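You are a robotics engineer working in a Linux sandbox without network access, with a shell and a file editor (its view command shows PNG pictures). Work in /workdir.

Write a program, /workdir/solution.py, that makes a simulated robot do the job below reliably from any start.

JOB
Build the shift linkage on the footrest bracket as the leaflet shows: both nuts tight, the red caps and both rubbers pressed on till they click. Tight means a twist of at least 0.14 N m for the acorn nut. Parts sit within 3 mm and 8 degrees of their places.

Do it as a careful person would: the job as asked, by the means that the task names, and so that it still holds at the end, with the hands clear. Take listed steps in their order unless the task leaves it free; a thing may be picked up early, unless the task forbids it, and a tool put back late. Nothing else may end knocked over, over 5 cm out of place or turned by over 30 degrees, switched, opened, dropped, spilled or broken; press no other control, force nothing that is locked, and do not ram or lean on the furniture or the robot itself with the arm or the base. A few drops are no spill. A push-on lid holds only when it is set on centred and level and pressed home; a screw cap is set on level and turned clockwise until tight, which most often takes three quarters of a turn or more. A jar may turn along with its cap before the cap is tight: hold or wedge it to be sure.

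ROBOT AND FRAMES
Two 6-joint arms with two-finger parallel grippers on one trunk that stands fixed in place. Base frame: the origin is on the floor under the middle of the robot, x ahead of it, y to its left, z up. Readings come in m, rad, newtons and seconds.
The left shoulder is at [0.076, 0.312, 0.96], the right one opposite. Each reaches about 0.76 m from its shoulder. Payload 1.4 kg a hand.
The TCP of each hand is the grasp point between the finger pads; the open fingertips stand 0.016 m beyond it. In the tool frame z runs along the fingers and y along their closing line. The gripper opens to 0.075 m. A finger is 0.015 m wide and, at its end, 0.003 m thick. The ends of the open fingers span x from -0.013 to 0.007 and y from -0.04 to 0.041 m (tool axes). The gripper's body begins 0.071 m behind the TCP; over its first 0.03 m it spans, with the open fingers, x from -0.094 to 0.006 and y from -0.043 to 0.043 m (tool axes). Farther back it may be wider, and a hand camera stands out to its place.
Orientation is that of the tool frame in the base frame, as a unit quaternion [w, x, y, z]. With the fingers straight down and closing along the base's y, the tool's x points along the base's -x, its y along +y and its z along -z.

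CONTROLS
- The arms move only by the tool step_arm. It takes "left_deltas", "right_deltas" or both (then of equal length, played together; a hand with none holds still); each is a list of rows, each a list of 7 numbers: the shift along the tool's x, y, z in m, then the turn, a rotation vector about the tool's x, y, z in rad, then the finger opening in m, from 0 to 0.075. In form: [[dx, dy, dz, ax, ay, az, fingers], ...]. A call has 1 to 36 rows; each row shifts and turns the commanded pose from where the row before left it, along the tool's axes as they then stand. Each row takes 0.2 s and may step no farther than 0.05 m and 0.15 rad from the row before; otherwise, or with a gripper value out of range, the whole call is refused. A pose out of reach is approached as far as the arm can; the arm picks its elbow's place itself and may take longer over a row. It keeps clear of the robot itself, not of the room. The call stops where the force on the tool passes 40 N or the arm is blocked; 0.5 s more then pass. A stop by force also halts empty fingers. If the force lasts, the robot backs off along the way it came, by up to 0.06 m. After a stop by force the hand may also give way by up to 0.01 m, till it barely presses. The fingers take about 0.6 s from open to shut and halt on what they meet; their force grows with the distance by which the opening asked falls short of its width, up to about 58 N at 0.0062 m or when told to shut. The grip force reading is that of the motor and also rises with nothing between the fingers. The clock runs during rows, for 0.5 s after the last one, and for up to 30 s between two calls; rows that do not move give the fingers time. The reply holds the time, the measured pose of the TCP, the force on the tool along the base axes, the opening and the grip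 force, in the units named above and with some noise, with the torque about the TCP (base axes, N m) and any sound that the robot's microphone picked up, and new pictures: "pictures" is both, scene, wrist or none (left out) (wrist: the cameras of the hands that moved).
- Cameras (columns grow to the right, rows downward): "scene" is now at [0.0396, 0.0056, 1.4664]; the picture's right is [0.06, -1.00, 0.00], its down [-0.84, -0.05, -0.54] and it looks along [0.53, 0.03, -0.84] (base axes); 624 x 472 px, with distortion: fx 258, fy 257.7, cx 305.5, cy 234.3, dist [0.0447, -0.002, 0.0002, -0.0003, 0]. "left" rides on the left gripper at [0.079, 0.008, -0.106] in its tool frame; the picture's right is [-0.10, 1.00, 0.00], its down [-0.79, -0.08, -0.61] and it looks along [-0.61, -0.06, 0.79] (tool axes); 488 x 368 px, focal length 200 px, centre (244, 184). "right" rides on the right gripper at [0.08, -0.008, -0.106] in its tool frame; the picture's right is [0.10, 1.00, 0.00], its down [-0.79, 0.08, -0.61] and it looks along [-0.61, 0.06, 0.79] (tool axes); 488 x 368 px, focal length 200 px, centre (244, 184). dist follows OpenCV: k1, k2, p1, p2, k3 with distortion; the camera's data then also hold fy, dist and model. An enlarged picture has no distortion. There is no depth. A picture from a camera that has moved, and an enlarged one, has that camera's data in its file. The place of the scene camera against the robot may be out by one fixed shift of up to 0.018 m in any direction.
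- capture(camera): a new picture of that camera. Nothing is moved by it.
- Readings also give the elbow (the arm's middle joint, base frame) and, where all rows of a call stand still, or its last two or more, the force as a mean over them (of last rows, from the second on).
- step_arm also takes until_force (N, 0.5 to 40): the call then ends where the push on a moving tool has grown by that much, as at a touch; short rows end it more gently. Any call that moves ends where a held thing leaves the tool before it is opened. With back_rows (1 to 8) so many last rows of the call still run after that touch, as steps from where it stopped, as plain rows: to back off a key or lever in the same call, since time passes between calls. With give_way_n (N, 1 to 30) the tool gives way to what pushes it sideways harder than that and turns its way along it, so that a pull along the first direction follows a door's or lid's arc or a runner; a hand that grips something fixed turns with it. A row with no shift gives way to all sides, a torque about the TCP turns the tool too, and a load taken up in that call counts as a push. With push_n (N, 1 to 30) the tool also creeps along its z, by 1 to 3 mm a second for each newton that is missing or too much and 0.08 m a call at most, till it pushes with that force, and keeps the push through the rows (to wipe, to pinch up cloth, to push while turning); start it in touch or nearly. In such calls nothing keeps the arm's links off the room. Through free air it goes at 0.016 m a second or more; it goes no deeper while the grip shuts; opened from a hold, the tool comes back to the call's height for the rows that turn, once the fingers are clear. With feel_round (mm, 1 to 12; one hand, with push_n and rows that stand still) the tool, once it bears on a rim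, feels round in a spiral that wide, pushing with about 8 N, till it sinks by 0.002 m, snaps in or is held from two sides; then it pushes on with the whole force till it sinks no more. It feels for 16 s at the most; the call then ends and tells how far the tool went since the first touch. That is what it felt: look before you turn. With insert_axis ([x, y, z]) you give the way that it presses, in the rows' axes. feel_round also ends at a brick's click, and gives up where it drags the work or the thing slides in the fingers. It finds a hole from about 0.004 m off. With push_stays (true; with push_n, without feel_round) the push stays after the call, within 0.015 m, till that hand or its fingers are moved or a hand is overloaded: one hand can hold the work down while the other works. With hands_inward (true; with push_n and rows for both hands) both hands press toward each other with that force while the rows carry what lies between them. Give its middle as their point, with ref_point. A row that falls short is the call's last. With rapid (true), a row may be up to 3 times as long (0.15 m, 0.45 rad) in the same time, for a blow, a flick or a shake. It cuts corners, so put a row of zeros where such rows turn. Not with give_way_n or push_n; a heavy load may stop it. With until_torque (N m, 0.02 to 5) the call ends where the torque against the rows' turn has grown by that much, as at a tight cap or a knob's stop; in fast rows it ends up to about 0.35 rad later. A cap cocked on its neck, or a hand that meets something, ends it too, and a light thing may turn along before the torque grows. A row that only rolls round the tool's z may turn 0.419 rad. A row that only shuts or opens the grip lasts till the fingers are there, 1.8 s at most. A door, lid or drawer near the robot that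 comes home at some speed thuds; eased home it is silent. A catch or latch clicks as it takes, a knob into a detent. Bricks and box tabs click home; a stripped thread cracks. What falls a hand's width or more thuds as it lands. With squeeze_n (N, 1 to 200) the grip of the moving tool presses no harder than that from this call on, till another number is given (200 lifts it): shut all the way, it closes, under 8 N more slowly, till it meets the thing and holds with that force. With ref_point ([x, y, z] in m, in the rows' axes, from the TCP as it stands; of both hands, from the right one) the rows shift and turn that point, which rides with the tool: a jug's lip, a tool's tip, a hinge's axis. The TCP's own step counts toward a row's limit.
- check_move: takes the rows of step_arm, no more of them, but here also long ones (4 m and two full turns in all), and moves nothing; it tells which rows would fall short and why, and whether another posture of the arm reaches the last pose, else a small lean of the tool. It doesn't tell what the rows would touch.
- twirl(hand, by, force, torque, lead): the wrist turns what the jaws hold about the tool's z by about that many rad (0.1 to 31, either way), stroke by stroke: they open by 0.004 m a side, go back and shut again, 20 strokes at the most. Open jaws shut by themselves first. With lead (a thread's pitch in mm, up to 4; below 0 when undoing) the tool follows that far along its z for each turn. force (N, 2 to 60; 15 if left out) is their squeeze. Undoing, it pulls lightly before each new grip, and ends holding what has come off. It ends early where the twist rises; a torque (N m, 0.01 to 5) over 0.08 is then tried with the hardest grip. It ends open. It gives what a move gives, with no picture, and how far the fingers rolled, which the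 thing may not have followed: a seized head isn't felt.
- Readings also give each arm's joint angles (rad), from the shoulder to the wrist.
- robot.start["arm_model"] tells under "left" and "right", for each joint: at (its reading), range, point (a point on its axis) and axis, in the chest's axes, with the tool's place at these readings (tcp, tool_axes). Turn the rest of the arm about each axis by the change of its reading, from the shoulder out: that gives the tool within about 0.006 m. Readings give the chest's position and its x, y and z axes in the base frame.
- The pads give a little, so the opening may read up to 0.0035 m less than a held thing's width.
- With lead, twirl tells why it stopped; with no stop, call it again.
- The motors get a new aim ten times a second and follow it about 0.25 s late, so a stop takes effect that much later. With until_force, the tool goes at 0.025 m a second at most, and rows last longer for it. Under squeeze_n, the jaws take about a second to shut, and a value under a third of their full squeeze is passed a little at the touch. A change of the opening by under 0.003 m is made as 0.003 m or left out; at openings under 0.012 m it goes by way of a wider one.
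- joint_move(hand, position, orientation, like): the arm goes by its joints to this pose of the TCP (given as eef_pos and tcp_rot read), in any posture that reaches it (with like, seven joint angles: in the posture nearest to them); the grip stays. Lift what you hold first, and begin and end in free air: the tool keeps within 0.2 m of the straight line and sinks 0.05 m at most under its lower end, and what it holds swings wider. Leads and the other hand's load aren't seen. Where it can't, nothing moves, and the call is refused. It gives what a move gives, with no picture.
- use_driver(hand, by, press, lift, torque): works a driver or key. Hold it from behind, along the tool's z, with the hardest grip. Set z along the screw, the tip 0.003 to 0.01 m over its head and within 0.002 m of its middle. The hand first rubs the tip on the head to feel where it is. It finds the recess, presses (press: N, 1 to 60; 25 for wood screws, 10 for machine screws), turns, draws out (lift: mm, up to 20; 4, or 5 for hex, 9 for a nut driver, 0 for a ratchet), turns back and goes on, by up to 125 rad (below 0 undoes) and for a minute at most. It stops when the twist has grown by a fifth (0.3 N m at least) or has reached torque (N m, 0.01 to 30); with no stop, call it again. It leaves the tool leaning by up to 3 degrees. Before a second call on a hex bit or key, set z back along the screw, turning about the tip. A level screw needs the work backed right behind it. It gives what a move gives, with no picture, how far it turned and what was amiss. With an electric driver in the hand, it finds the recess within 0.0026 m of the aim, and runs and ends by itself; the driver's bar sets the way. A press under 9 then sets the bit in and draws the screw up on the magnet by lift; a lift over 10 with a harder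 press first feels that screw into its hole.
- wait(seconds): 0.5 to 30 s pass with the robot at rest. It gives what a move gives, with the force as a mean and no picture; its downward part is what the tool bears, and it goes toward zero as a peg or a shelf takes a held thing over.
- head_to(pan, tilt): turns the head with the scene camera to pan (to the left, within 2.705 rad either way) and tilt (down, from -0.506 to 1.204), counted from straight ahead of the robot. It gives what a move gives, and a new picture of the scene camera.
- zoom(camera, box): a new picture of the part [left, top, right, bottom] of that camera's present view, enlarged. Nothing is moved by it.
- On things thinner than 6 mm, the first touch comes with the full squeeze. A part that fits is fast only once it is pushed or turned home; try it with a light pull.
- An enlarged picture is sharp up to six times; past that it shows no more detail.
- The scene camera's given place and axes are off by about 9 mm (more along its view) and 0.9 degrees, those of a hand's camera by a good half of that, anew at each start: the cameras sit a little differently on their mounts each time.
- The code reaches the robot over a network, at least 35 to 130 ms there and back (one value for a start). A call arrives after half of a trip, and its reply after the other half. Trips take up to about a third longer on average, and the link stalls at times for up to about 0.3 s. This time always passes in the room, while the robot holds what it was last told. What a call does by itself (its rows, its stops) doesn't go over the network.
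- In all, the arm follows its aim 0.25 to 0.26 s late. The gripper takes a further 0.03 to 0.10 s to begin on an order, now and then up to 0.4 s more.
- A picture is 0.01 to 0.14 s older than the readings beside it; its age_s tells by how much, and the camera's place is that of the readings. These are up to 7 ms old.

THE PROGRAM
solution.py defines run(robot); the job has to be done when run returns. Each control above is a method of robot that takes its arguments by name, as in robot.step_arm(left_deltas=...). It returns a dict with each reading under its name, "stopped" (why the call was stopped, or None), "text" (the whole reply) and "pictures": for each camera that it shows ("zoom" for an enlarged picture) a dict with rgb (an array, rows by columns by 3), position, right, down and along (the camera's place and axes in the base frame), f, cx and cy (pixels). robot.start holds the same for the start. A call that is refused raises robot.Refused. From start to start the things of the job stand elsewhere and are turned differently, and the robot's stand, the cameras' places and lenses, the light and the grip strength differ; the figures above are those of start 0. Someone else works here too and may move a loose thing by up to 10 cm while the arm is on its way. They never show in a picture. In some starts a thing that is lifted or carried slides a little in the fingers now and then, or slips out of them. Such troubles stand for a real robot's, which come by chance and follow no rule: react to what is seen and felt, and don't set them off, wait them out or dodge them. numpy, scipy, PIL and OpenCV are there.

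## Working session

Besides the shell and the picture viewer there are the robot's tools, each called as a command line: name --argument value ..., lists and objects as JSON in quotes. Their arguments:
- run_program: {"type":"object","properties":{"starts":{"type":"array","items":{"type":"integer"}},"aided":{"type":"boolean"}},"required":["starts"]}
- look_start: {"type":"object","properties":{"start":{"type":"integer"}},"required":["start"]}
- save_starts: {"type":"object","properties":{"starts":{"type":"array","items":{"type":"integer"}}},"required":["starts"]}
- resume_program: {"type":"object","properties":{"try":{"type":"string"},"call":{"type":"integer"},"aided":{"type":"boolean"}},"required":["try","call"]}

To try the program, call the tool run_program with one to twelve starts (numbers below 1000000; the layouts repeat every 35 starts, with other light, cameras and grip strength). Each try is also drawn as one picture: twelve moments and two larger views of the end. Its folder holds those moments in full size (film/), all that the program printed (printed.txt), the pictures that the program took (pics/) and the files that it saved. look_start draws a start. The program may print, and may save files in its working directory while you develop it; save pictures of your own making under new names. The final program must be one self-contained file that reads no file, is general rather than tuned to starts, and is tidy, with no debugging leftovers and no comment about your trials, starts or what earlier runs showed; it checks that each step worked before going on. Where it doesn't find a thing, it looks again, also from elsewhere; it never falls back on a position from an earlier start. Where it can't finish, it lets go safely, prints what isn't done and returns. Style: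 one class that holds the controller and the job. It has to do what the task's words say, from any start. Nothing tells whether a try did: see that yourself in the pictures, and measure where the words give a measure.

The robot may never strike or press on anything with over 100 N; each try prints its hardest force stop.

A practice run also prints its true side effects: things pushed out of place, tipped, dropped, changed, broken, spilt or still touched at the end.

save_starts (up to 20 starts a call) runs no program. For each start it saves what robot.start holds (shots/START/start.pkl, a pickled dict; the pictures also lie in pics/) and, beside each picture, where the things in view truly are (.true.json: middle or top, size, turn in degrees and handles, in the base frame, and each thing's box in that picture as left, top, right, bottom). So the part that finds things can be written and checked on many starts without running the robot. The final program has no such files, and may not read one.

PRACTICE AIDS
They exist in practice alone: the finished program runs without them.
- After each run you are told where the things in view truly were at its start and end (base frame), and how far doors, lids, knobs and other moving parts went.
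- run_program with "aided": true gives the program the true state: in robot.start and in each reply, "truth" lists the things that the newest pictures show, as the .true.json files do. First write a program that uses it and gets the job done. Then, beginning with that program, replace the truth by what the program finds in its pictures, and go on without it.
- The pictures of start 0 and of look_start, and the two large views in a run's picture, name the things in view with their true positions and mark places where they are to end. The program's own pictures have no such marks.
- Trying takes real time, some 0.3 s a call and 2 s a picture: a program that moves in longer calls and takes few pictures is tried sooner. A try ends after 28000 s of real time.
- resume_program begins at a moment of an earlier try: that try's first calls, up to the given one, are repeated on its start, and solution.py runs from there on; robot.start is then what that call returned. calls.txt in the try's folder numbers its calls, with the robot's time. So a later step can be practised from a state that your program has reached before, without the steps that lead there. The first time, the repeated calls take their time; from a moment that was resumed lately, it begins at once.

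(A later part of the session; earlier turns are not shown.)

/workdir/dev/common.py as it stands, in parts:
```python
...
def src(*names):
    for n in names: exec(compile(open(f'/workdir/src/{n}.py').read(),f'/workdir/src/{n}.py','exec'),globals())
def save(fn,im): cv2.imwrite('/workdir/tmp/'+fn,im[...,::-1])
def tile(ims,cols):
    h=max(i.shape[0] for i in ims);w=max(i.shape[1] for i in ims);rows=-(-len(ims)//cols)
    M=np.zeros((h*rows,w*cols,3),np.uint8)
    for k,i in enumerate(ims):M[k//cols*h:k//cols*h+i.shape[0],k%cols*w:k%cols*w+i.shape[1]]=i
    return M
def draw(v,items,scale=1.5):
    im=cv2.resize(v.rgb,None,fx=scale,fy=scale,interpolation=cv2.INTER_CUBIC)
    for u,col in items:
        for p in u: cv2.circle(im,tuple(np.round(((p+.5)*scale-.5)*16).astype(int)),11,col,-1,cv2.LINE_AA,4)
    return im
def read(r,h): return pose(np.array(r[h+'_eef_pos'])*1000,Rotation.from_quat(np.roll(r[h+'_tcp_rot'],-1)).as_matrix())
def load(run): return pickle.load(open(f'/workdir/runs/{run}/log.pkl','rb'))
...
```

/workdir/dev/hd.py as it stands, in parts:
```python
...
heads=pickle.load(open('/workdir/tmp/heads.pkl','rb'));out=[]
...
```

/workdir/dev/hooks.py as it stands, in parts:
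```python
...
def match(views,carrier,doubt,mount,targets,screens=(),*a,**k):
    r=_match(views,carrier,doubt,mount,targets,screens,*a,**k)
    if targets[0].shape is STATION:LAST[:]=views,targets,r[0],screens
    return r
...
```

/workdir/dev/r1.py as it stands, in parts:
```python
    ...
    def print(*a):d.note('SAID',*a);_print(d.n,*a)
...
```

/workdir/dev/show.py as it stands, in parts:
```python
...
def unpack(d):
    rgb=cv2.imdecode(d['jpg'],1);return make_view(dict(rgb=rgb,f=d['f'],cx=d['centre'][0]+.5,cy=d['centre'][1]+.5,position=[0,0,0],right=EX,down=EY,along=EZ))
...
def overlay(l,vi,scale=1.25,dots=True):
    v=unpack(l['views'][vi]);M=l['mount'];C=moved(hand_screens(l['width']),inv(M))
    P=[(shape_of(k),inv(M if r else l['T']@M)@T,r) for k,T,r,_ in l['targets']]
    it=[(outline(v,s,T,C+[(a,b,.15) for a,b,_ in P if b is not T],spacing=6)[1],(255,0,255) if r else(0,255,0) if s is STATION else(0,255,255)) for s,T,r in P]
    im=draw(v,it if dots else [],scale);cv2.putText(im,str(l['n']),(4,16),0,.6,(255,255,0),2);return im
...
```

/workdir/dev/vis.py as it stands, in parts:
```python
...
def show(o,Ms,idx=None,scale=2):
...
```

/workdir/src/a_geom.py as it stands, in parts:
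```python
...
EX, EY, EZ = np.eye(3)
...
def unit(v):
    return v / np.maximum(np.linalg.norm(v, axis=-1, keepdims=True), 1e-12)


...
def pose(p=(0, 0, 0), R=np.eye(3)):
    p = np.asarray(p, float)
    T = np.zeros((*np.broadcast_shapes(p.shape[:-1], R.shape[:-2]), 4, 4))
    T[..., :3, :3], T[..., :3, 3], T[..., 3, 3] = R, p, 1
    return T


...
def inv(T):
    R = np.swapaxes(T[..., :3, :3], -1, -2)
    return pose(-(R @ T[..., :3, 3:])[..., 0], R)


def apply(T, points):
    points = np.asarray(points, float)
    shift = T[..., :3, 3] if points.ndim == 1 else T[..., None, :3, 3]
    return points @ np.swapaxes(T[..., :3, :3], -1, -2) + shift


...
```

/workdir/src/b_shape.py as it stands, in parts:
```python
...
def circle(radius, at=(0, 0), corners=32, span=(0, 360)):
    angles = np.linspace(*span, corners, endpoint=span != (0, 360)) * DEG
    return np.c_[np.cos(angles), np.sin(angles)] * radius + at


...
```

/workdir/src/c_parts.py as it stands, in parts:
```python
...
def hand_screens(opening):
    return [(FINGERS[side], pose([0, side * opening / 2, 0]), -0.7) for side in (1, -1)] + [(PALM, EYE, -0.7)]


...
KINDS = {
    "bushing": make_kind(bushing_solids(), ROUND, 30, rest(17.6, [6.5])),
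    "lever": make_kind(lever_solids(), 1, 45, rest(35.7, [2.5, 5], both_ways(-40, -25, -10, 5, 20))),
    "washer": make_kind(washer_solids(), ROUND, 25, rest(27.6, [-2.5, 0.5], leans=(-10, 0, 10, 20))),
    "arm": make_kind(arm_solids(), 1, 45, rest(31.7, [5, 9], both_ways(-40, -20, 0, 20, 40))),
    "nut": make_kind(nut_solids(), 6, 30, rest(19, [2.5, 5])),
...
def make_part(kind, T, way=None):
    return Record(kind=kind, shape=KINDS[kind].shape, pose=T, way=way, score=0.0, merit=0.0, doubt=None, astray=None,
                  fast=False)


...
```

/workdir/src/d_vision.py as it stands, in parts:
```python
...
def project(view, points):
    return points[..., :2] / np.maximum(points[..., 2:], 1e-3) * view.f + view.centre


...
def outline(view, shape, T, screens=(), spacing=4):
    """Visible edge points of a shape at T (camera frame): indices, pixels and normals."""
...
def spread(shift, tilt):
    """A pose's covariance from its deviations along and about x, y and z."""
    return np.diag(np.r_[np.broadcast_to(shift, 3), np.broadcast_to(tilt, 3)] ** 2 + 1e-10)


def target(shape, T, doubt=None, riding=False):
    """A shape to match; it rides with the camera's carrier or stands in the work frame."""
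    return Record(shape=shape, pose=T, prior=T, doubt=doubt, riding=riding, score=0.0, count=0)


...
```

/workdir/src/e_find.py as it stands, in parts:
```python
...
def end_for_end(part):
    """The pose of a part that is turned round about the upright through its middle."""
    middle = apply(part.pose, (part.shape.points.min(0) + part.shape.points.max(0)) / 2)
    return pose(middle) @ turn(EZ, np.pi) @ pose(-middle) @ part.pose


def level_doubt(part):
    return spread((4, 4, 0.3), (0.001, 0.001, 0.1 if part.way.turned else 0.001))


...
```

```bash
cd /workdir; for s in 0 2 3 5; do echo == $s; grep -h "BUILT\|SAID" runs/041_start$s/log.txt | cut -c1-150 | head -24; done; ls runs/041_start0; cat dev/st.py dev/lk.py dev/lz.py | head -90
```

```text
== 0
 108 BUILT bushing 0.81 [0.0 0.0 0.0 -0.0 -0.0 -165.0] True
 325 BUILT lever 0.74 [-0.5 0.4 1.0 2.3 3.1 -3.7] True
 388 BUILT washer 0.83 [0.0 0.0 0.0 0.0 -0.0 -119.1] True
 468 BUILT shift arm 0.62 [0.0 0.0 0.0 0.0 0.0 -0.2] True
 522 SAID pivot nut: the nut is not where it was seen
 725 BUILT pivot nut 0.84 [0.0 0.0 0.0 0.0 0.0 -124.7] True
1006 BUILT shaft nut 0.61 [0.0 0.0 0.0 -0.0 0.0 162.9] True
1091 BUILT rod 0.66 [-0.2 0.0 0.0 -0.0 0.0 1.0] True
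1176 BUILT lever's cap 0.85 [-0.0 -0.2 -0.0 0.0 0.0 0.7] True
1268 BUILT shift arm's cap 0.89 [-0.0 -0.2 -0.0 -0.0 0.0 60.4] False
1443 BUILT peg rubber 0.23 [0.0 0.0 0.0 -0.0 0.0 46.7] False
1922 SAID toe rubber: the toe rubber does not go on
1990 BUILT toe rubber 0.49 [-0.1 -0.2 -0.0 0.1 -0.0 91.8] False
2028 SAID The shift linkage is built.
== 2
  75 SAID bushing: the fingers did not shut on the bushing
 107 SAID bushing: the fingers did not shut on the bushing
 180 BUILT bushing 0.79 [0.0 0.0 0.0 -0.0 -0.0 -179.7] True
 365 BUILT lever 0.67 [-0.5 0.3 1.2 2.1 2.5 -2.4] True
 428 BUILT washer 0.59 [0.0 0.0 0.0 -0.0 0.0 -119.1] True
 524 BUILT shift arm 0.55 [0.0 0.0 0.0 -0.0 -0.0 -0.1] True
 759 BUILT pivot nut 0.76 [0.0 0.0 0.0 0.0 0.0 -86.7] True
1042 SAID shaft nut: the right arm cannot reach that far
1085 SAID shaft nut: it has not clicked
1133 SAID shaft nut: it has not clicked
1175 SAID shaft nut: it has not clicked
1225 SAID shaft nut: it has not clicked
1279 SAID shaft nut: it has not clicked
1326 SAID shaft nut: it has not clicked
1372 SAID shaft nut: it has not clicked
1420 SAID shaft nut: it has not clicked
1466 SAID shaft nut: it has not clicked
1469 SAID the shaft nut is given up
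1469 SAID Not done: shaft nut, rod, lever's cap, shift arm's cap, peg rubber, toe rubber
== 3
 107 BUILT bushing 0.81 [0.0 0.0 0.0 -0.0 0.0 179.4] True
 248 BUILT lever 0.67 [-0.4 0.2 1.6 3.9 1.5 3.0] True
 315 BUILT washer 0.74 [0.0 0.0 0.0 -0.0 0.0 -120.8] True
 331 SAID shift arm: the arm is not where it was seen
 427 BUILT shift arm 0.60 [0.0 0.0 0.0 -0.0 0.0 1.0] True
 627 BUILT pivot nut 0.85 [0.0 0.0 0.0 -0.0 -0.0 -132.6] True
 840 BUILT shaft nut 0.61 [0.0 0.0 0.0 -0.0 -0.0 82.0] True
 997 BUILT rod 0.65 [1.2 0.0 -0.0 0.0 -0.0 -0.8] True
1110 BUILT lever's cap 0.91 [0.0 0.2 -0.0 -0.0 0.0 -0.2] False
1214 BUILT shift arm's cap 0.98 [-0.0 -0.1 0.0 -0.0 -0.0 -73.4] False
1405 BUILT peg rubber 0.39 [0.0 0.0 0.0 -0.0 -0.0 16.7] False
1550 BUILT toe rubber 0.51 [-0.1 -0.3 0.0 -0.0 -0.0 104.1] False
1586 SAID The shift linkage is built.
== 5
  75 SAID bushing: the fingers did not shut on the bushing
 104 SAID bushing: the fingers did not shut on the bushing
 132 SAID bushing: the fingers did not shut on the bushing
 168 SAID bushing: the fingers did not shut on the bushing
 195 SAID bushing: the fingers did not shut on the bushing
 273 BUILT bushing 0.72 [0.0 0.0 0.0 0.0 0.0 -179.9] True
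 518 BUILT lever 0.69 [-0.4 0.5 4.4 1.6 2.8 2.1] True
 527 SAID washer: no grip brings the washer to its place
 537 SAID washer: no grip brings the washer to its place
 547 SAID washer: no grip brings the washer to its place
 557 SAID washer: no grip brings the washer to its place
 567 SAID washer: no grip brings the washer to its place
 577 SAID washer: no grip brings the washer to its place
 587 SAID washer: no grip brings the washer to its place
 597 SAID washer: no grip brings the washer to its place
 607 SAID washer: no grip brings the washer to its place
 617 SAID washer: no grip brings the washer to its place
 619 SAID the washer is given up
 619 SAID Not done: washer, shift arm, pivot nut, shaft nut, rod, lever's cap, shift arm's cap, peg rubber, toe rubber
calls.txt
checks.pkl
film
film.png
heads.pkl
log.txt
looks.pkl
pics
printed.txt
solution.py
# st.py RUN : per step: calls, taps, held-part bias near the seat (est - true; along-sight, across, z)
exec(open('/workdir/dev/common.py').read());src('c_parts');import re
def arr(s):return np.array(s.split(),float)
for d in sorted(glob.glob(f'/workdir/runs/{sys.argv[1]}*/log.txt')):
    print(d.split('/')[-2]);rows=[];cur=None
    for l in open(d):
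        n=int(l.split()[0]) if l.split()[0].isdigit() else 0
        if m:=re.search(r'PICK (.*?) (left|right) cost (\S+) (\w+) from \[(.*?)\].*place z \[(.*?)\] x \[(.*?)\]',l):
            cur=dict(kind=m[1],hand=m[2][0],n=n,how=m[4],src=arr(m[5]),z=arr(m[6])/10,x=arr(m[7])/10,e=[],taps=0,said='',end=n,place=0);rows.append(cur)
        if not cur:continue
        if 'PLACE' in l:cur['place']=n
        if 'TAP' in l:cur['taps']+=1
        if 'SAID' in l and not cur['said'] and 'built' not in l:cur['said']=l.split('SAID')[1].strip()[:50]
        if 'BUILT' in l or 'SAID' in l and cur['end']==cur['n']:cur['end']=n
        if m:=re.search(r'held \S+ slid \[(.*?)\] at \[(.*?)\] tilt \[(.*?)\] yaw (\S+) TRUE \[(.*?)\]',l):
            P=arr(m[2]);K=KINDS[cur['kind']].shape.points;t=arr(m[3])*DEG;T=pose(P,rot([-t[1],t[0],0])@rot([0,0,float(m[4])*DEG]))
            if cur['place'] and abs(P[1])<130 and P[2]<112:cur['e'].append(apply(T,(K.max(0)+K.min(0))/2)-arr(m[5]))
    for r in rows:
        o=''
        if r['e']:
            e=np.mean(r['e'][:6],0);s=unit((106*r['z']-79.5*r['x'])*[1,1,0]);o=f"far {e@s:4.1f} side {np.cross(s,e)[2]:4.1f} z {e[2]:4.1f}"
        print(f" {r['n']:4d} {r['kind'][:6]:6s} {r['hand']} {r['how'][0]} from {r['src'][0]:4.0f},{r['src'][1]:4.0f} pick {r['place']-r['n'] if r['place'] else 0:3d} place {r['end']-r['place'] if r['place'] else 0:3d} taps {r['taps']} {o} {r['said']}")
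# lk.py RUN a b : compact trace: one line per look with the moves before it
import sys,re,glob
run,a,b=sys.argv[1],int(sys.argv[2]),int(sys.argv[3]);mv=[];F=''
def c(s):return s.replace('-0.0','0').replace('0.0','0') if 0 else ' '.join('0' if abs(float(x))<.05 else x for x in s.split())
for l in open(sorted(glob.glob(f'/workdir/runs/{run}*/log.txt'))[0]):
    m=re.match(r' *(\d+) +(.*)',l)
    if not m or not a<=int(m[1])<=b or 'CHECKP' in l:continue
    n,l=m[1],m[2]
    if m:=re.match(r'step . \d+ cmd \[(.*?)\] at \[(.*?)\] F \[(.*?)\] T \[.*?\] w (\S+)(.*)',l):
        mv.append(f'{float(m[1].split()[2]):.0f}'+(m[5].strip() and ' '+m[5].strip()[:70]));F=' '.join(f'{float(x):.0f}' for x in m[3].split())+' w'+m[4];at=m[2]
    elif l.startswith('look'):
        o=f"{n} dz {','.join(mv)} F {F} sc{l[8:12]}";mv=[]
        if m:=re.search(r'held (\S+) slid \[(.*?)\] at \[(.*?)\] tilt \[(.*?)\] yaw (\S+)( TRUE .*)?',l):o+=f" h{m[1]} [{c(m[3])}] t[{c(m[4])}] y{m[5]}"+(f" sl[{c(m[2])}]" if 's' in sys.argv[4:] else '')+(m[6] or '').replace('.0','').replace('TRUE','T')
        else:o+=f' tcp[{at}]'+re.sub(r'.*?\]','',l,count=1)
        print(o)
    else:print(n,l[:170])
# lz.py RUN a b : very compact trace of a placing: held x,y,z and Fz per look; | marks a lift
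import sys,re,glob
run,a,b=sys.argv[1],int(sys.argv[2]),int(sys.argv[3]);o=[];up=0;F=0
for l in open(sorted(glob.glob(f'/workdir/runs/{run}*/log.txt'))[0]):
    m=re.match(r' *(\d+) +(.*)',l)
    if not m or not a<=int(m[1])<=b:continue
    n,l=m[1],m[2]
    if m:=re.match(r'step . \d+ cmd \[(.*?)\] at \[(.*?)\] F \[(.*?)\]',l):up+=max(0,float(m[1].split()[2]));F=float(m[3].split()[2])
    elif m:=re.search(r'held (\S+) slid \[(.*?)\] at \[(.*?)\]',l):
        x,y,z=m[3].split();o.append((f'\n{n}| ' if up>5 else '')+f'({x},{y}) {z}/{F:.0f}');up=0
print(' '.join(o))
```

```bash
cd /workdir; python3 dev/st.py 041 2>&1 | grep -v "washer l\|^$" | cut -c1-130 | head -70; grep -n "PICK toe\|SURVEY\|TRUTH" runs/041_start0/log.txt | tail -12 | cut -c1-260; cat dev/h4.py dev/common.py dev/show.py
```

```text
041_start0
   53 bushin l d from  -89, 348 pick  18 place  37 taps 0 far  0.9 side -0.1 z -0.6 
  117 lever  l d from   35, 255 pick  18 place 190 taps 0 far  0.9 side  0.3 z  0.3 
  397 arm    r d from   16,-189 pick  20 place  51 taps 0 far  1.7 side  0.5 z -0.4 
  477 nut    l d from  -15, 191 pick   0 place   0 taps 0  pivot nut: the nut is not where it was seen
  533 nut    l d from  -15, 191 pick  35 place 157 taps 0 far -0.0 side  0.2 z  1.6 
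  735 nut    r d from  -23,-396 pick  64 place 207 taps 0 far  2.7 side -0.2 z -1.4 
 1015 rod    l d from  120, -10 pick  27 place  49 taps 0 far -1.0 side -0.1 z  1.1 
 1100 cap    l d from  164, 168 pick  22 place  54 taps 0 far  0.2 side  0.4 z  0.8 
 1185 cap    r d from  -13,-355 pick  22 place  61 taps 0 far  0.9 side  0.1 z -0.3 
 1306 peg ru r d from  149,-292 pick  47 place  90 taps 0 far -3.5 side  0.7 z  0.7 
 1488 toe ru r r from  -18,-201 pick   0 place   0 taps 0  
 1528 toe ru r d from  -89,-249 pick  26 place 368 taps 0 far  0.8 side  0.5 z  1.6 toe rubber: the toe rubber does not go on
 1933 toe ru r d from  -81,-291 pick  19 place  38 taps 0 far  0.7 side -0.1 z  0.3 
041_start2
   53 bushin l d from  -55, 351 pick   0 place   0 taps 0  bushing: the fingers did not shut on the bushing
   86 bushin l d from  -55, 350 pick   0 place   0 taps 0  bushing: the fingers did not shut on the bushing
  118 bushin l d from  -56, 350 pick  22 place  40 taps 0 far  1.2 side -0.2 z -0.4 
  189 lever  l d from   35, 255 pick  18 place 158 taps 0 far  0.9 side  0.2 z  0.1 
  437 arm    r d from   10,-215 pick  30 place  57 taps 0 far  2.2 side  0.4 z -0.3 
  534 nut    l d from  -12, 169 pick  51 place 174 taps 0 far  1.2 side -0.0 z  0.7 
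  768 nut    r d from   97,-394 pick  54 place 220 taps 0 far  1.2 side  0.1 z  0.0 shaft nut: the right arm cannot reach that far
041_start3
   55 bushin l d from  -85, 311 pick  19 place  33 taps 0 far  0.2 side -0.3 z -0.4 
  116 lever  l d from   77, 252 pick  19 place 113 taps 0 far -0.1 side -0.5 z  0.2 
  324 arm    r d from  135,-232 pick   0 place   0 taps 0  shift arm: the arm is not where it was seen
  342 arm    r d from   83,-196 pick  22 place  63 taps 0 far  0.4 side  0.1 z  0.3 
  436 nut    l d from  -31, 167 pick  18 place 173 taps 0 far  1.2 side  0.1 z -0.1 
  636 nut    r d from  112,-308 pick  24 place 180 taps 0 far  1.0 side  0.4 z  0.2 
  849 rod    l d from  120, -10 pick  50 place  98 taps 0 far  0.3 side  0.3 z  1.7 
 1006 cap    l d from  163, 264 pick  50 place  54 taps 0 far  0.3 side -0.2 z  0.7 
 1153 cap    r d from   55,-266 pick  23 place  38 taps 0 far  1.7 side  0.2 z -2.3 
 1250 peg ru r r from  -26,-391 pick   0 place   0 taps 0  
 1317 peg ru r d from   55,-314 pick  27 place  61 taps 0 far  0.7 side  1.3 z  0.1 
 1442 toe ru r r from   43,-184 pick   0 place   0 taps 0  
 1489 toe ru r d from  -79,-293 pick  25 place  36 taps 0 far  0.5 side -0.5 z  0.3 
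041_start5
   53 bushin l d from   -6, 347 pick   0 place   0 taps 0  bushing: the fingers did not shut on the bushing
   86 bushin l d from   -6, 347 pick   0 place   0 taps 0  bushing: the fingers did not shut on the bushing
  115 bushin l d from   -5, 347 pick   0 place   0 taps 0  bushing: the fingers did not shut on the bushing
  143 bushin l d from   -4, 347 pick   0 place   0 taps 0  bushing: the fingers did not shut on the bushing
  179 bushin l d from   -5, 347 pick   0 place   0 taps 0  bushing: the fingers did not shut on the bushing
  206 bushin l d from   -5, 347 pick  38 place  29 taps 0 far  1.5 side -0.4 z -1.6 
  282 lever  l d from   35, 255 pick  23 place 213 taps 0 far -0.3 side -0.1 z  1.1 washer: no grip brings the washer to its place
931:1185 TRUTH lev[9.0 30.0 54.0]t1 was[-5.0 40.0 43.0]t0 arm[-23.0 -100.0 42.0]t0 rod[-50.0 -30.0 45.0]t0 nut[-5.0 40.0 54.0]t0 nut[-5.0 -100.0 54.0]t0 cap[-51.0 40.0 57.0]t1
1020:1306 SURVEY peg 1.49 toe 1.57
1021:1306 TRUTH lev[9.0 30.0 54.0]t1 was[-5.0 40.0 43.0]t0 arm[-23.0 -100.0 42.0]t0 rod[-50.0 -30.0 45.0]t0 nut[-5.0 40.0 54.0]t0 nut[-5.0 -100.0 54.0]t0 cap[-51.0 40.0 57.0]t1 cap[-50.0 -100.0 57.0]t0
1157:1488 SURVEY toe 1.57
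1158:1488 TRUTH lev[9.0 29.0 54.0]t1 was[-4.0 40.0 43.0]t0 arm[-23.0 -100.0 42.0]t0 rod[-50.0 -30.0 45.0]t0 nut[-5.0 40.0 54.0]t0 nut[-5.0 -100.0 54.0]t0 cap[-51.0 40.0 57.0]t1 cap[-50.0 -100.0 57.0]t0 peg[20.0 100.0 70.0]t0
1159:1488 PICK toe rubber right cost 0.0 relay from [-18.1 -201.1 11.1] z [0.0 -0.0 -10.0] x [-9.8 1.9 -0.0] place z [0.0 -0.0 -10.0] x [-1.7 9.8 -0.0] open 36
1184:1528 SURVEY toe 1.49
1185:1528 TRUTH lev[9.0 29.0 54.0]t1 was[-4.0 40.0 43.0]t0 arm[-23.0 -100.0 42.0]t0 rod[-50.0 -30.0 46.0]t0 nut[-5.0 40.0 54.0]t0 nut[-5.0 -100.0 54.0]t0 cap[-51.0 40.0 57.0]t1 cap[-50.0 -100.0 57.0]t0 peg[20.0 100.0 70.0]t0
1186:1528 PICK toe rubber right cost 0.6 direct from [-88.8 -249.1 10.5] z [-0.6 3.4 -9.4] x [-1.6 9.3 3.4] place z [0.0 9.4 -3.4] x [-0.0 -3.4 -9.4] open 36
1484:1933 SURVEY toe 1.62
1485:1933 TRUTH lev[10.0 30.0 54.0]t1 was[-4.0 40.0 43.0]t0 arm[-23.0 -100.0 42.0]t0 rod[-50.0 -30.0 46.0]t0 nut[-5.0 40.0 54.0]t0 nut[-5.0 -100.0 54.0]t0 cap[-50.0 40.0 58.0]t1 cap[-49.0 -100.0 57.0]t0 peg[20.0 100.0 70.0]t0
1486:1933 PICK toe rubber right cost 1.71 direct from [-81.0 -291.4 10.5] z [0.6 -3.4 -9.4] x [1.5 -9.3 3.4] place z [-0.1 9.4 -3.4] x [0.0 -3.4 -9.4] open 36
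exec(open('/workdir/dev/show.py').read().split("if __name__")[0]);src('e_find','f_arm','g_plan','h_steps','i_ctrl')
exec(open('/workdir/dev/truth.py').read().split('def from_truth')[0]);ims=[]
HH={H['name']:H for H in pickle.load(open('/workdir/tmp/H.pkl','rb'))}
for name,kind,*_ in [a.split(':') for a in sys.argv[1:]]:
    H=[h for n,h in HH.items() if n.endswith('start'+name)][0];V=[unpack(v) for v in H['views']];plan=plan_view(V,H['head'],PLAN_AREA);tints=tint_maps(plan)
    ts=[t for t in H['things'] if t['name'] in NAMES and NAMES[t['name']].startswith(kind)];t=ts[int(_[0]) if _ else 0]
    p=truth_parts([t],H['S'])[0];print(name,kind,np.array(t['centre'])*1000-H['S'],t['tilt'],t['yaw'],t.get('size'))
    C=inv(H['head'])@p.pose;m=apply(C,p.shape.points.mean(0));v=max(V[1:],key=lambda v:len(outline(v,p.shape,C)[0])-.01*np.linalg.norm(project(v,m)-v.size/2))
    u=project(v,m);im=draw(v,[(outline(v,p.shape,C,spacing=7)[1],(255,0,255))],2);im=cv2.getRectSubPix(im,(360,360),tuple(map(float,u*2)))
    u=project(plan,apply(inv(plan.pose)@p.pose,p.shape.points.mean(0)));tt=cv2.resize(cv2.getRectSubPix(np.rot90(tints.get(p.kind,tints['any']),0).copy(),(120,120),tuple(map(float,u))),None,fx=1.5,fy=1.5)
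    ims.append(np.vstack([im,np.pad(np.repeat((np.rot90(tt)*255).astype(np.uint8)[...,None],3,2),((0,0),(0,180),(0,0)))]))
save('a.png',tile(ims,4))
import sys,pickle,glob,os,time,warnings
import numpy as np
np.set_printoptions(suppress=True,precision=2,linewidth=200)
def src(*names):
    for n in names: exec(compile(open(f'/workdir/src/{n}.py').read(),f'/workdir/src/{n}.py','exec'),globals())
def save(fn,im): cv2.imwrite('/workdir/tmp/'+fn,im[...,::-1])
def tile(ims,cols):
    h=max(i.shape[0] for i in ims);w=max(i.shape[1] for i in ims);rows=-(-len(ims)//cols)
    M=np.zeros((h*rows,w*cols,3),np.uint8)
    for k,i in enumerate(ims):M[k//cols*h:k//cols*h+i.shape[0],k%cols*w:k%cols*w+i.shape[1]]=i
    return M
def draw(v,items,scale=1.5):
    im=cv2.resize(v.rgb,None,fx=scale,fy=scale,interpolation=cv2.INTER_CUBIC)
    for u,col in items:
        for p in u: cv2.circle(im,tuple(np.round(((p+.5)*scale-.5)*16).astype(int)),11,col,-1,cv2.LINE_AA,4)
    return im
def read(r,h): return pose(np.array(r[h+'_eef_pos'])*1000,Rotation.from_quat(np.roll(r[h+'_tcp_rot'],-1)).as_matrix())
def load(run): return pickle.load(open(f'/workdir/runs/{run}/log.pkl','rb'))
src('a_geom','b_shape','d_vision')
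def plot(*ys,title='',size=(700,150)):
    im=np.full((size[1],size[0],3),255,np.uint8);lo=min(np.nanmin(y) for y in ys);hi=max(np.nanmax(y) for y in ys)+1e-9
    Y=lambda y:size[1]-8-(y-lo)/(hi-lo)*(size[1]-16)
    if lo<0<hi:cv2.line(im,(0,int(Y(0))),(size[0],int(Y(0))),(200,200,200))
    for y,c in zip(ys,[(0,0,220),(230,0,0),(0,150,0),(0,0,0),(200,120,0),(160,0,160)]):
        P=np.c_[np.linspace(45,size[0]-4,len(y)),Y(np.nan_to_num(np.array(y,float)))].round().astype(np.int32);cv2.polylines(im,[P],False,c,1,cv2.LINE_AA)
        for p in P:cv2.circle(im,tuple(p),1,c,-1)
    for t,o in((f'{hi:.2f}',(0,12)),(f'{lo:.2f}',(0,size[1]-4)),(title,(0,size[1]//2))):cv2.putText(im,t,o,0,.4,(0,0,0),1,cv2.LINE_AA)
    im[-1]=0;return im

def station_of(r):
    for t in r['truth']:
        if t['name']=='washer rest':return np.array(t['centre'])*1000-[-75,255,7]
        if t['name']=='shift rod':return np.array(t['centre'])*1000-[120,-10,20]
exec(open('/workdir/dev/common.py').read());src('c_parts')
def unpack(d):
    rgb=cv2.imdecode(d['jpg'],1);return make_view(dict(rgb=rgb,f=d['f'],cx=d['centre'][0]+.5,cy=d['centre'][1]+.5,position=[0,0,0],right=EX,down=EY,along=EZ))
def shape_of(k):return STATION if k=='station' else KINDS[k].shape
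def overlay(l,vi,scale=1.25,dots=True):
    v=unpack(l['views'][vi]);M=l['mount'];C=moved(hand_screens(l['width']),inv(M))
    P=[(shape_of(k),inv(M if r else l['T']@M)@T,r) for k,T,r,_ in l['targets']]
    it=[(outline(v,s,T,C+[(a,b,.15) for a,b,_ in P if b is not T],spacing=6)[1],(255,0,255) if r else(0,255,0) if s is STATION else(0,255,255)) for s,T,r in P]
    im=draw(v,it if dots else [],scale);cv2.putText(im,str(l['n']),(4,16),0,.6,(255,255,0),2);return im
if __name__=='__main__':
    L=pickle.load(open(f'/workdir/runs/{sys.argv[1]}/looks.pkl','rb'));ims=[]
    for a in sys.argv[2:]:
        n=int(a.strip('wr'));l=min(L,key=lambda l:abs(l['n']-n));ims.append(overlay(l,0 if 'w' in a else -1,1.25 if len(sys.argv)>6 else 1.6,'r' not in a))
    save('a.png',tile(ims,3 if len(ims)>4 else min(2,len(ims))))
```

```bash
cd /workdir; python3 dev/lk.py 041_start0 1490 1556 | cut -c1-210; cat > dev/q1.py <<'E'
exec(open('/workdir/dev/show.py').read().split("if __name__")[0]);src('e_find','f_arm','g_plan','h_steps','i_ctrl')
H=[h for h in pickle.load(open('/workdir/runs/041_start0/heads.pkl','rb')) if 1500<h['n']<1540][0]
C=pickle.load(open('/workdir/runs/041_start0/checks.pkl','rb'))
k=[k for k in C if k.isdigit() and 1528<int(k)<1536];p=C[k[0]][1]['loose'][0]
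V=[unpack(v) for v in H['views']];print([ (t['name'],np.array(t['centre'])*1000-H['S'],t['tilt'],t['yaw']) for t in H['things'] if 'toe' in t['name']],p.pose)
Cm=inv(H['head'])@p.pose;m=apply(Cm,p.shape.points.mean(0));v=min(V[1:],key=lambda v:np.linalg.norm(project(v,m)-v.size/2))
u=project(v,m);im=draw(v,[(outline(v,p.shape,Cm,spacing=7)[1],(255,0,255))],3);im=cv2.getRectSubPix(im,(400,400),tuple(map(float,u*3)))
im2=cv2.getRectSubPix(draw(v,[],3),(400,400),tuple(map(float,u*3)))
L=pickle.load(open('/workdir/runs/041_start0/looks.pkl','rb'));l=[l for l in L if l['n']>1528][0]
save('a.png',tile([im,im2,overlay(l,-1,1.08)],3))
E
OMP_NUM_THREADS=1 python3 dev/q1.py
```

```text
[('small toe rubber', array([ -85., -271.,   10.]), 90, -170.0)] [[  -0.      0.99    0.16  -88.48]
 [  -0.      0.16   -0.99 -251.47]
 [  -1.     -0.      0.     10.56]
 [   0.      0.      0.      1.  ]]Traceback (most recent call last):
  File "/workdir/dev/lk.py", line 14, in <module>
    else:o+=f' tcp[{at}]'+re.sub(r'.*?\]','',l,count=1)
                    ^^
NameError: name 'at' is not defined. Did you mean: 'a'?
```

View /workdir/tmp/a.png

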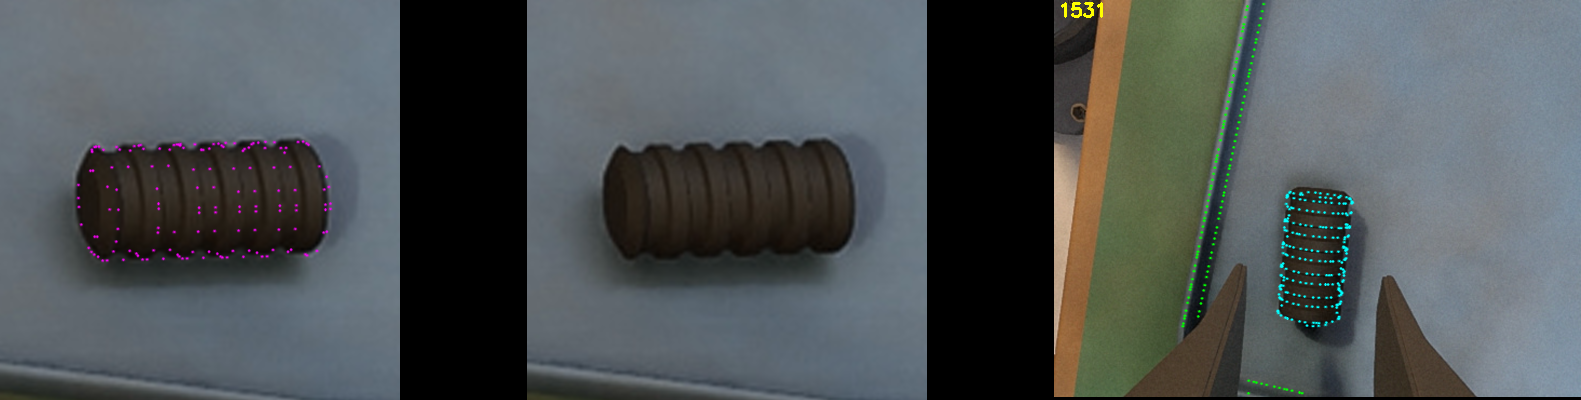

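```bash
cd /workdir; cat > dev/q2.py <<'E'
exec(open('/workdir/dev/show.py').read().split("if __name__")[0]);src('e_find','f_arm','g_plan','h_steps','i_ctrl')
for run in sys.argv[1:]:
  for d in sorted(glob.glob(f'/workdir/runs/{run}*/looks.pkl')):
    L=pickle.load(open(d,'rb'));prev=None
    for i,l in enumerate(L):
        k,P,_,sc=l['targets'][-1]
        if not l['loose'] or 'rubber' not in k or abs(P[2,2])>.5:continue
        first=not L[i-1]['loose'];last=i+1==len(L) or not L[i+1]['loose']
        if not(first or last):continue
        V=[unpack(v) for v in l['views']];cam=l['T']@l['mount'];scr=hand_screens(l['width']);part=make_part(k,P,KINDS[k].rests[0]);o=[]
        for T in(P,end_for_end(part)):
            tr=[target(part.shape,T@pose(s*EZ),level_doubt(part)) for s in(-4,-2,0,2,4)]
            for t in tr:match(V[-1:],l['T'],spread(0,0),l['mount'],[t],scr,(8,5,3,2))
            b=max(tr,key=lambda t:t.score);C=inv(cam)@b.pose
            bore=np.linalg.norm(part.shape.points[:,:2],axis=1).min();sp=np.vstack([np.c_[circle(s*bore),np.zeros(32)] for s in(.3,.5,.7,.85)])
            tn=cv2.remap(V[-1].tones,project(V[-1],apply(C,sp)).astype(np.float32)[None],None,1)
            o.append(f'{b.score:.2f} face {unit(inv(C)[:3,3])[2]:5.2f} std {tn.mean(2).std():4.1f}')
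        print(d.split('/')[-2],l['n'],k[:3],'first' if first else 'last ',f'{sc:.2f}',' | '.join(o))
E
OMP_NUM_THREADS=1 python3 dev/q2.py 041 03 040
```

```text
041_start0 1309 peg first 0.58 0.64 face -0.03 std 12.2 | 0.66 face  0.44 std  0.0
041_start0 1350 peg last  0.43 0.48 face -0.03 std 16.5 | 0.52 face  0.56 std  0.0
041_start0 1491 toe first 0.56 0.52 face  0.53 std  3.1 | 0.36 face -0.36 std  1.9
041_start0 1503 toe last  0.50 0.49 face  0.66 std 15.4 | 0.34 face -0.48 std  3.0
041_start0 1531 toe first 0.41 0.60 face -0.09 std  4.9 | 0.75 face  0.27 std  6.4
041_start0 1551 toe last  0.44 0.44 face -0.06 std  2.9 | 0.58 face  0.35 std 14.0
041_start0 1936 toe first 0.78 0.83 face -0.08 std  3.3 | 0.64 face  0.30 std 18.2
041_start0 1949 toe last  0.61 0.63 face -0.06 std  4.2 | 0.45 face  0.35 std 11.3
041_start3 1253 peg first 0.58 0.59 face  0.74 std 13.6 | 0.48 face -0.43 std  0.0
041_start3 1268 peg last  0.34 0.32 face  0.85 std 13.1 | 0.26 face -0.62 std 39.6
041_start3 1320 peg first 0.78 0.79 face  0.09 std  4.4 | 0.83 face  0.37 std  0.0
041_start3 1341 peg last  0.57 0.56 face  0.13 std  5.7 | 0.61 face  0.46 std  0.0
041_start3 1445 toe first 0.53 0.50 face  0.54 std  2.6 | 0.31 face -0.37 std  5.8
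041_start3 1463 toe last  0.51 0.54 face  0.69 std 13.2 | 0.35 face -0.50 std  1.2
041_start3 1492 toe first 0.82 0.84 face -0.08 std  3.0 | 0.67 face  0.31 std 18.8
041_start3 1511 toe last  0.61 0.61 face -0.09 std  4.4 | 0.47 face  0.38 std  8.8
037_start7 191 peg last  0.40 0.70 face  0.52 std 11.6 | 0.56 face -0.13 std  1.8
039_start1 1216 peg first 0.31 0.61 face -0.06 std 18.3 | 0.61 face  0.52 std  0.0
039_start1 1259 peg last  0.30 0.62 face -0.01 std  3.5 | 0.64 face  0.59 std  0.0
040_start1 1216 peg first 0.59 0.60 face -0.05 std 14.5 | 0.60 face  0.52 std  0.0
040_start1 1231 peg last  0.51 0.50 face -0.05 std  7.2 | 0.52 face  0.65 std  0.0
040_start1 1352 toe first 0.85 0.87 face  0.19 std  6.0 | 0.61 face  0.08 std  2.3
040_start1 1368 toe last  0.75 0.75 face  0.23 std  8.7 | 0.63 face  0.08 std 10.7
040_start1 1410 toe first 0.77 0.80 face -0.01 std  2.5 | 0.58 face  0.25 std 15.1
040_start1 1429 toe last  0.61 0.64 face -0.05 std  3.8 | 0.42 face  0.36 std 19.4
```

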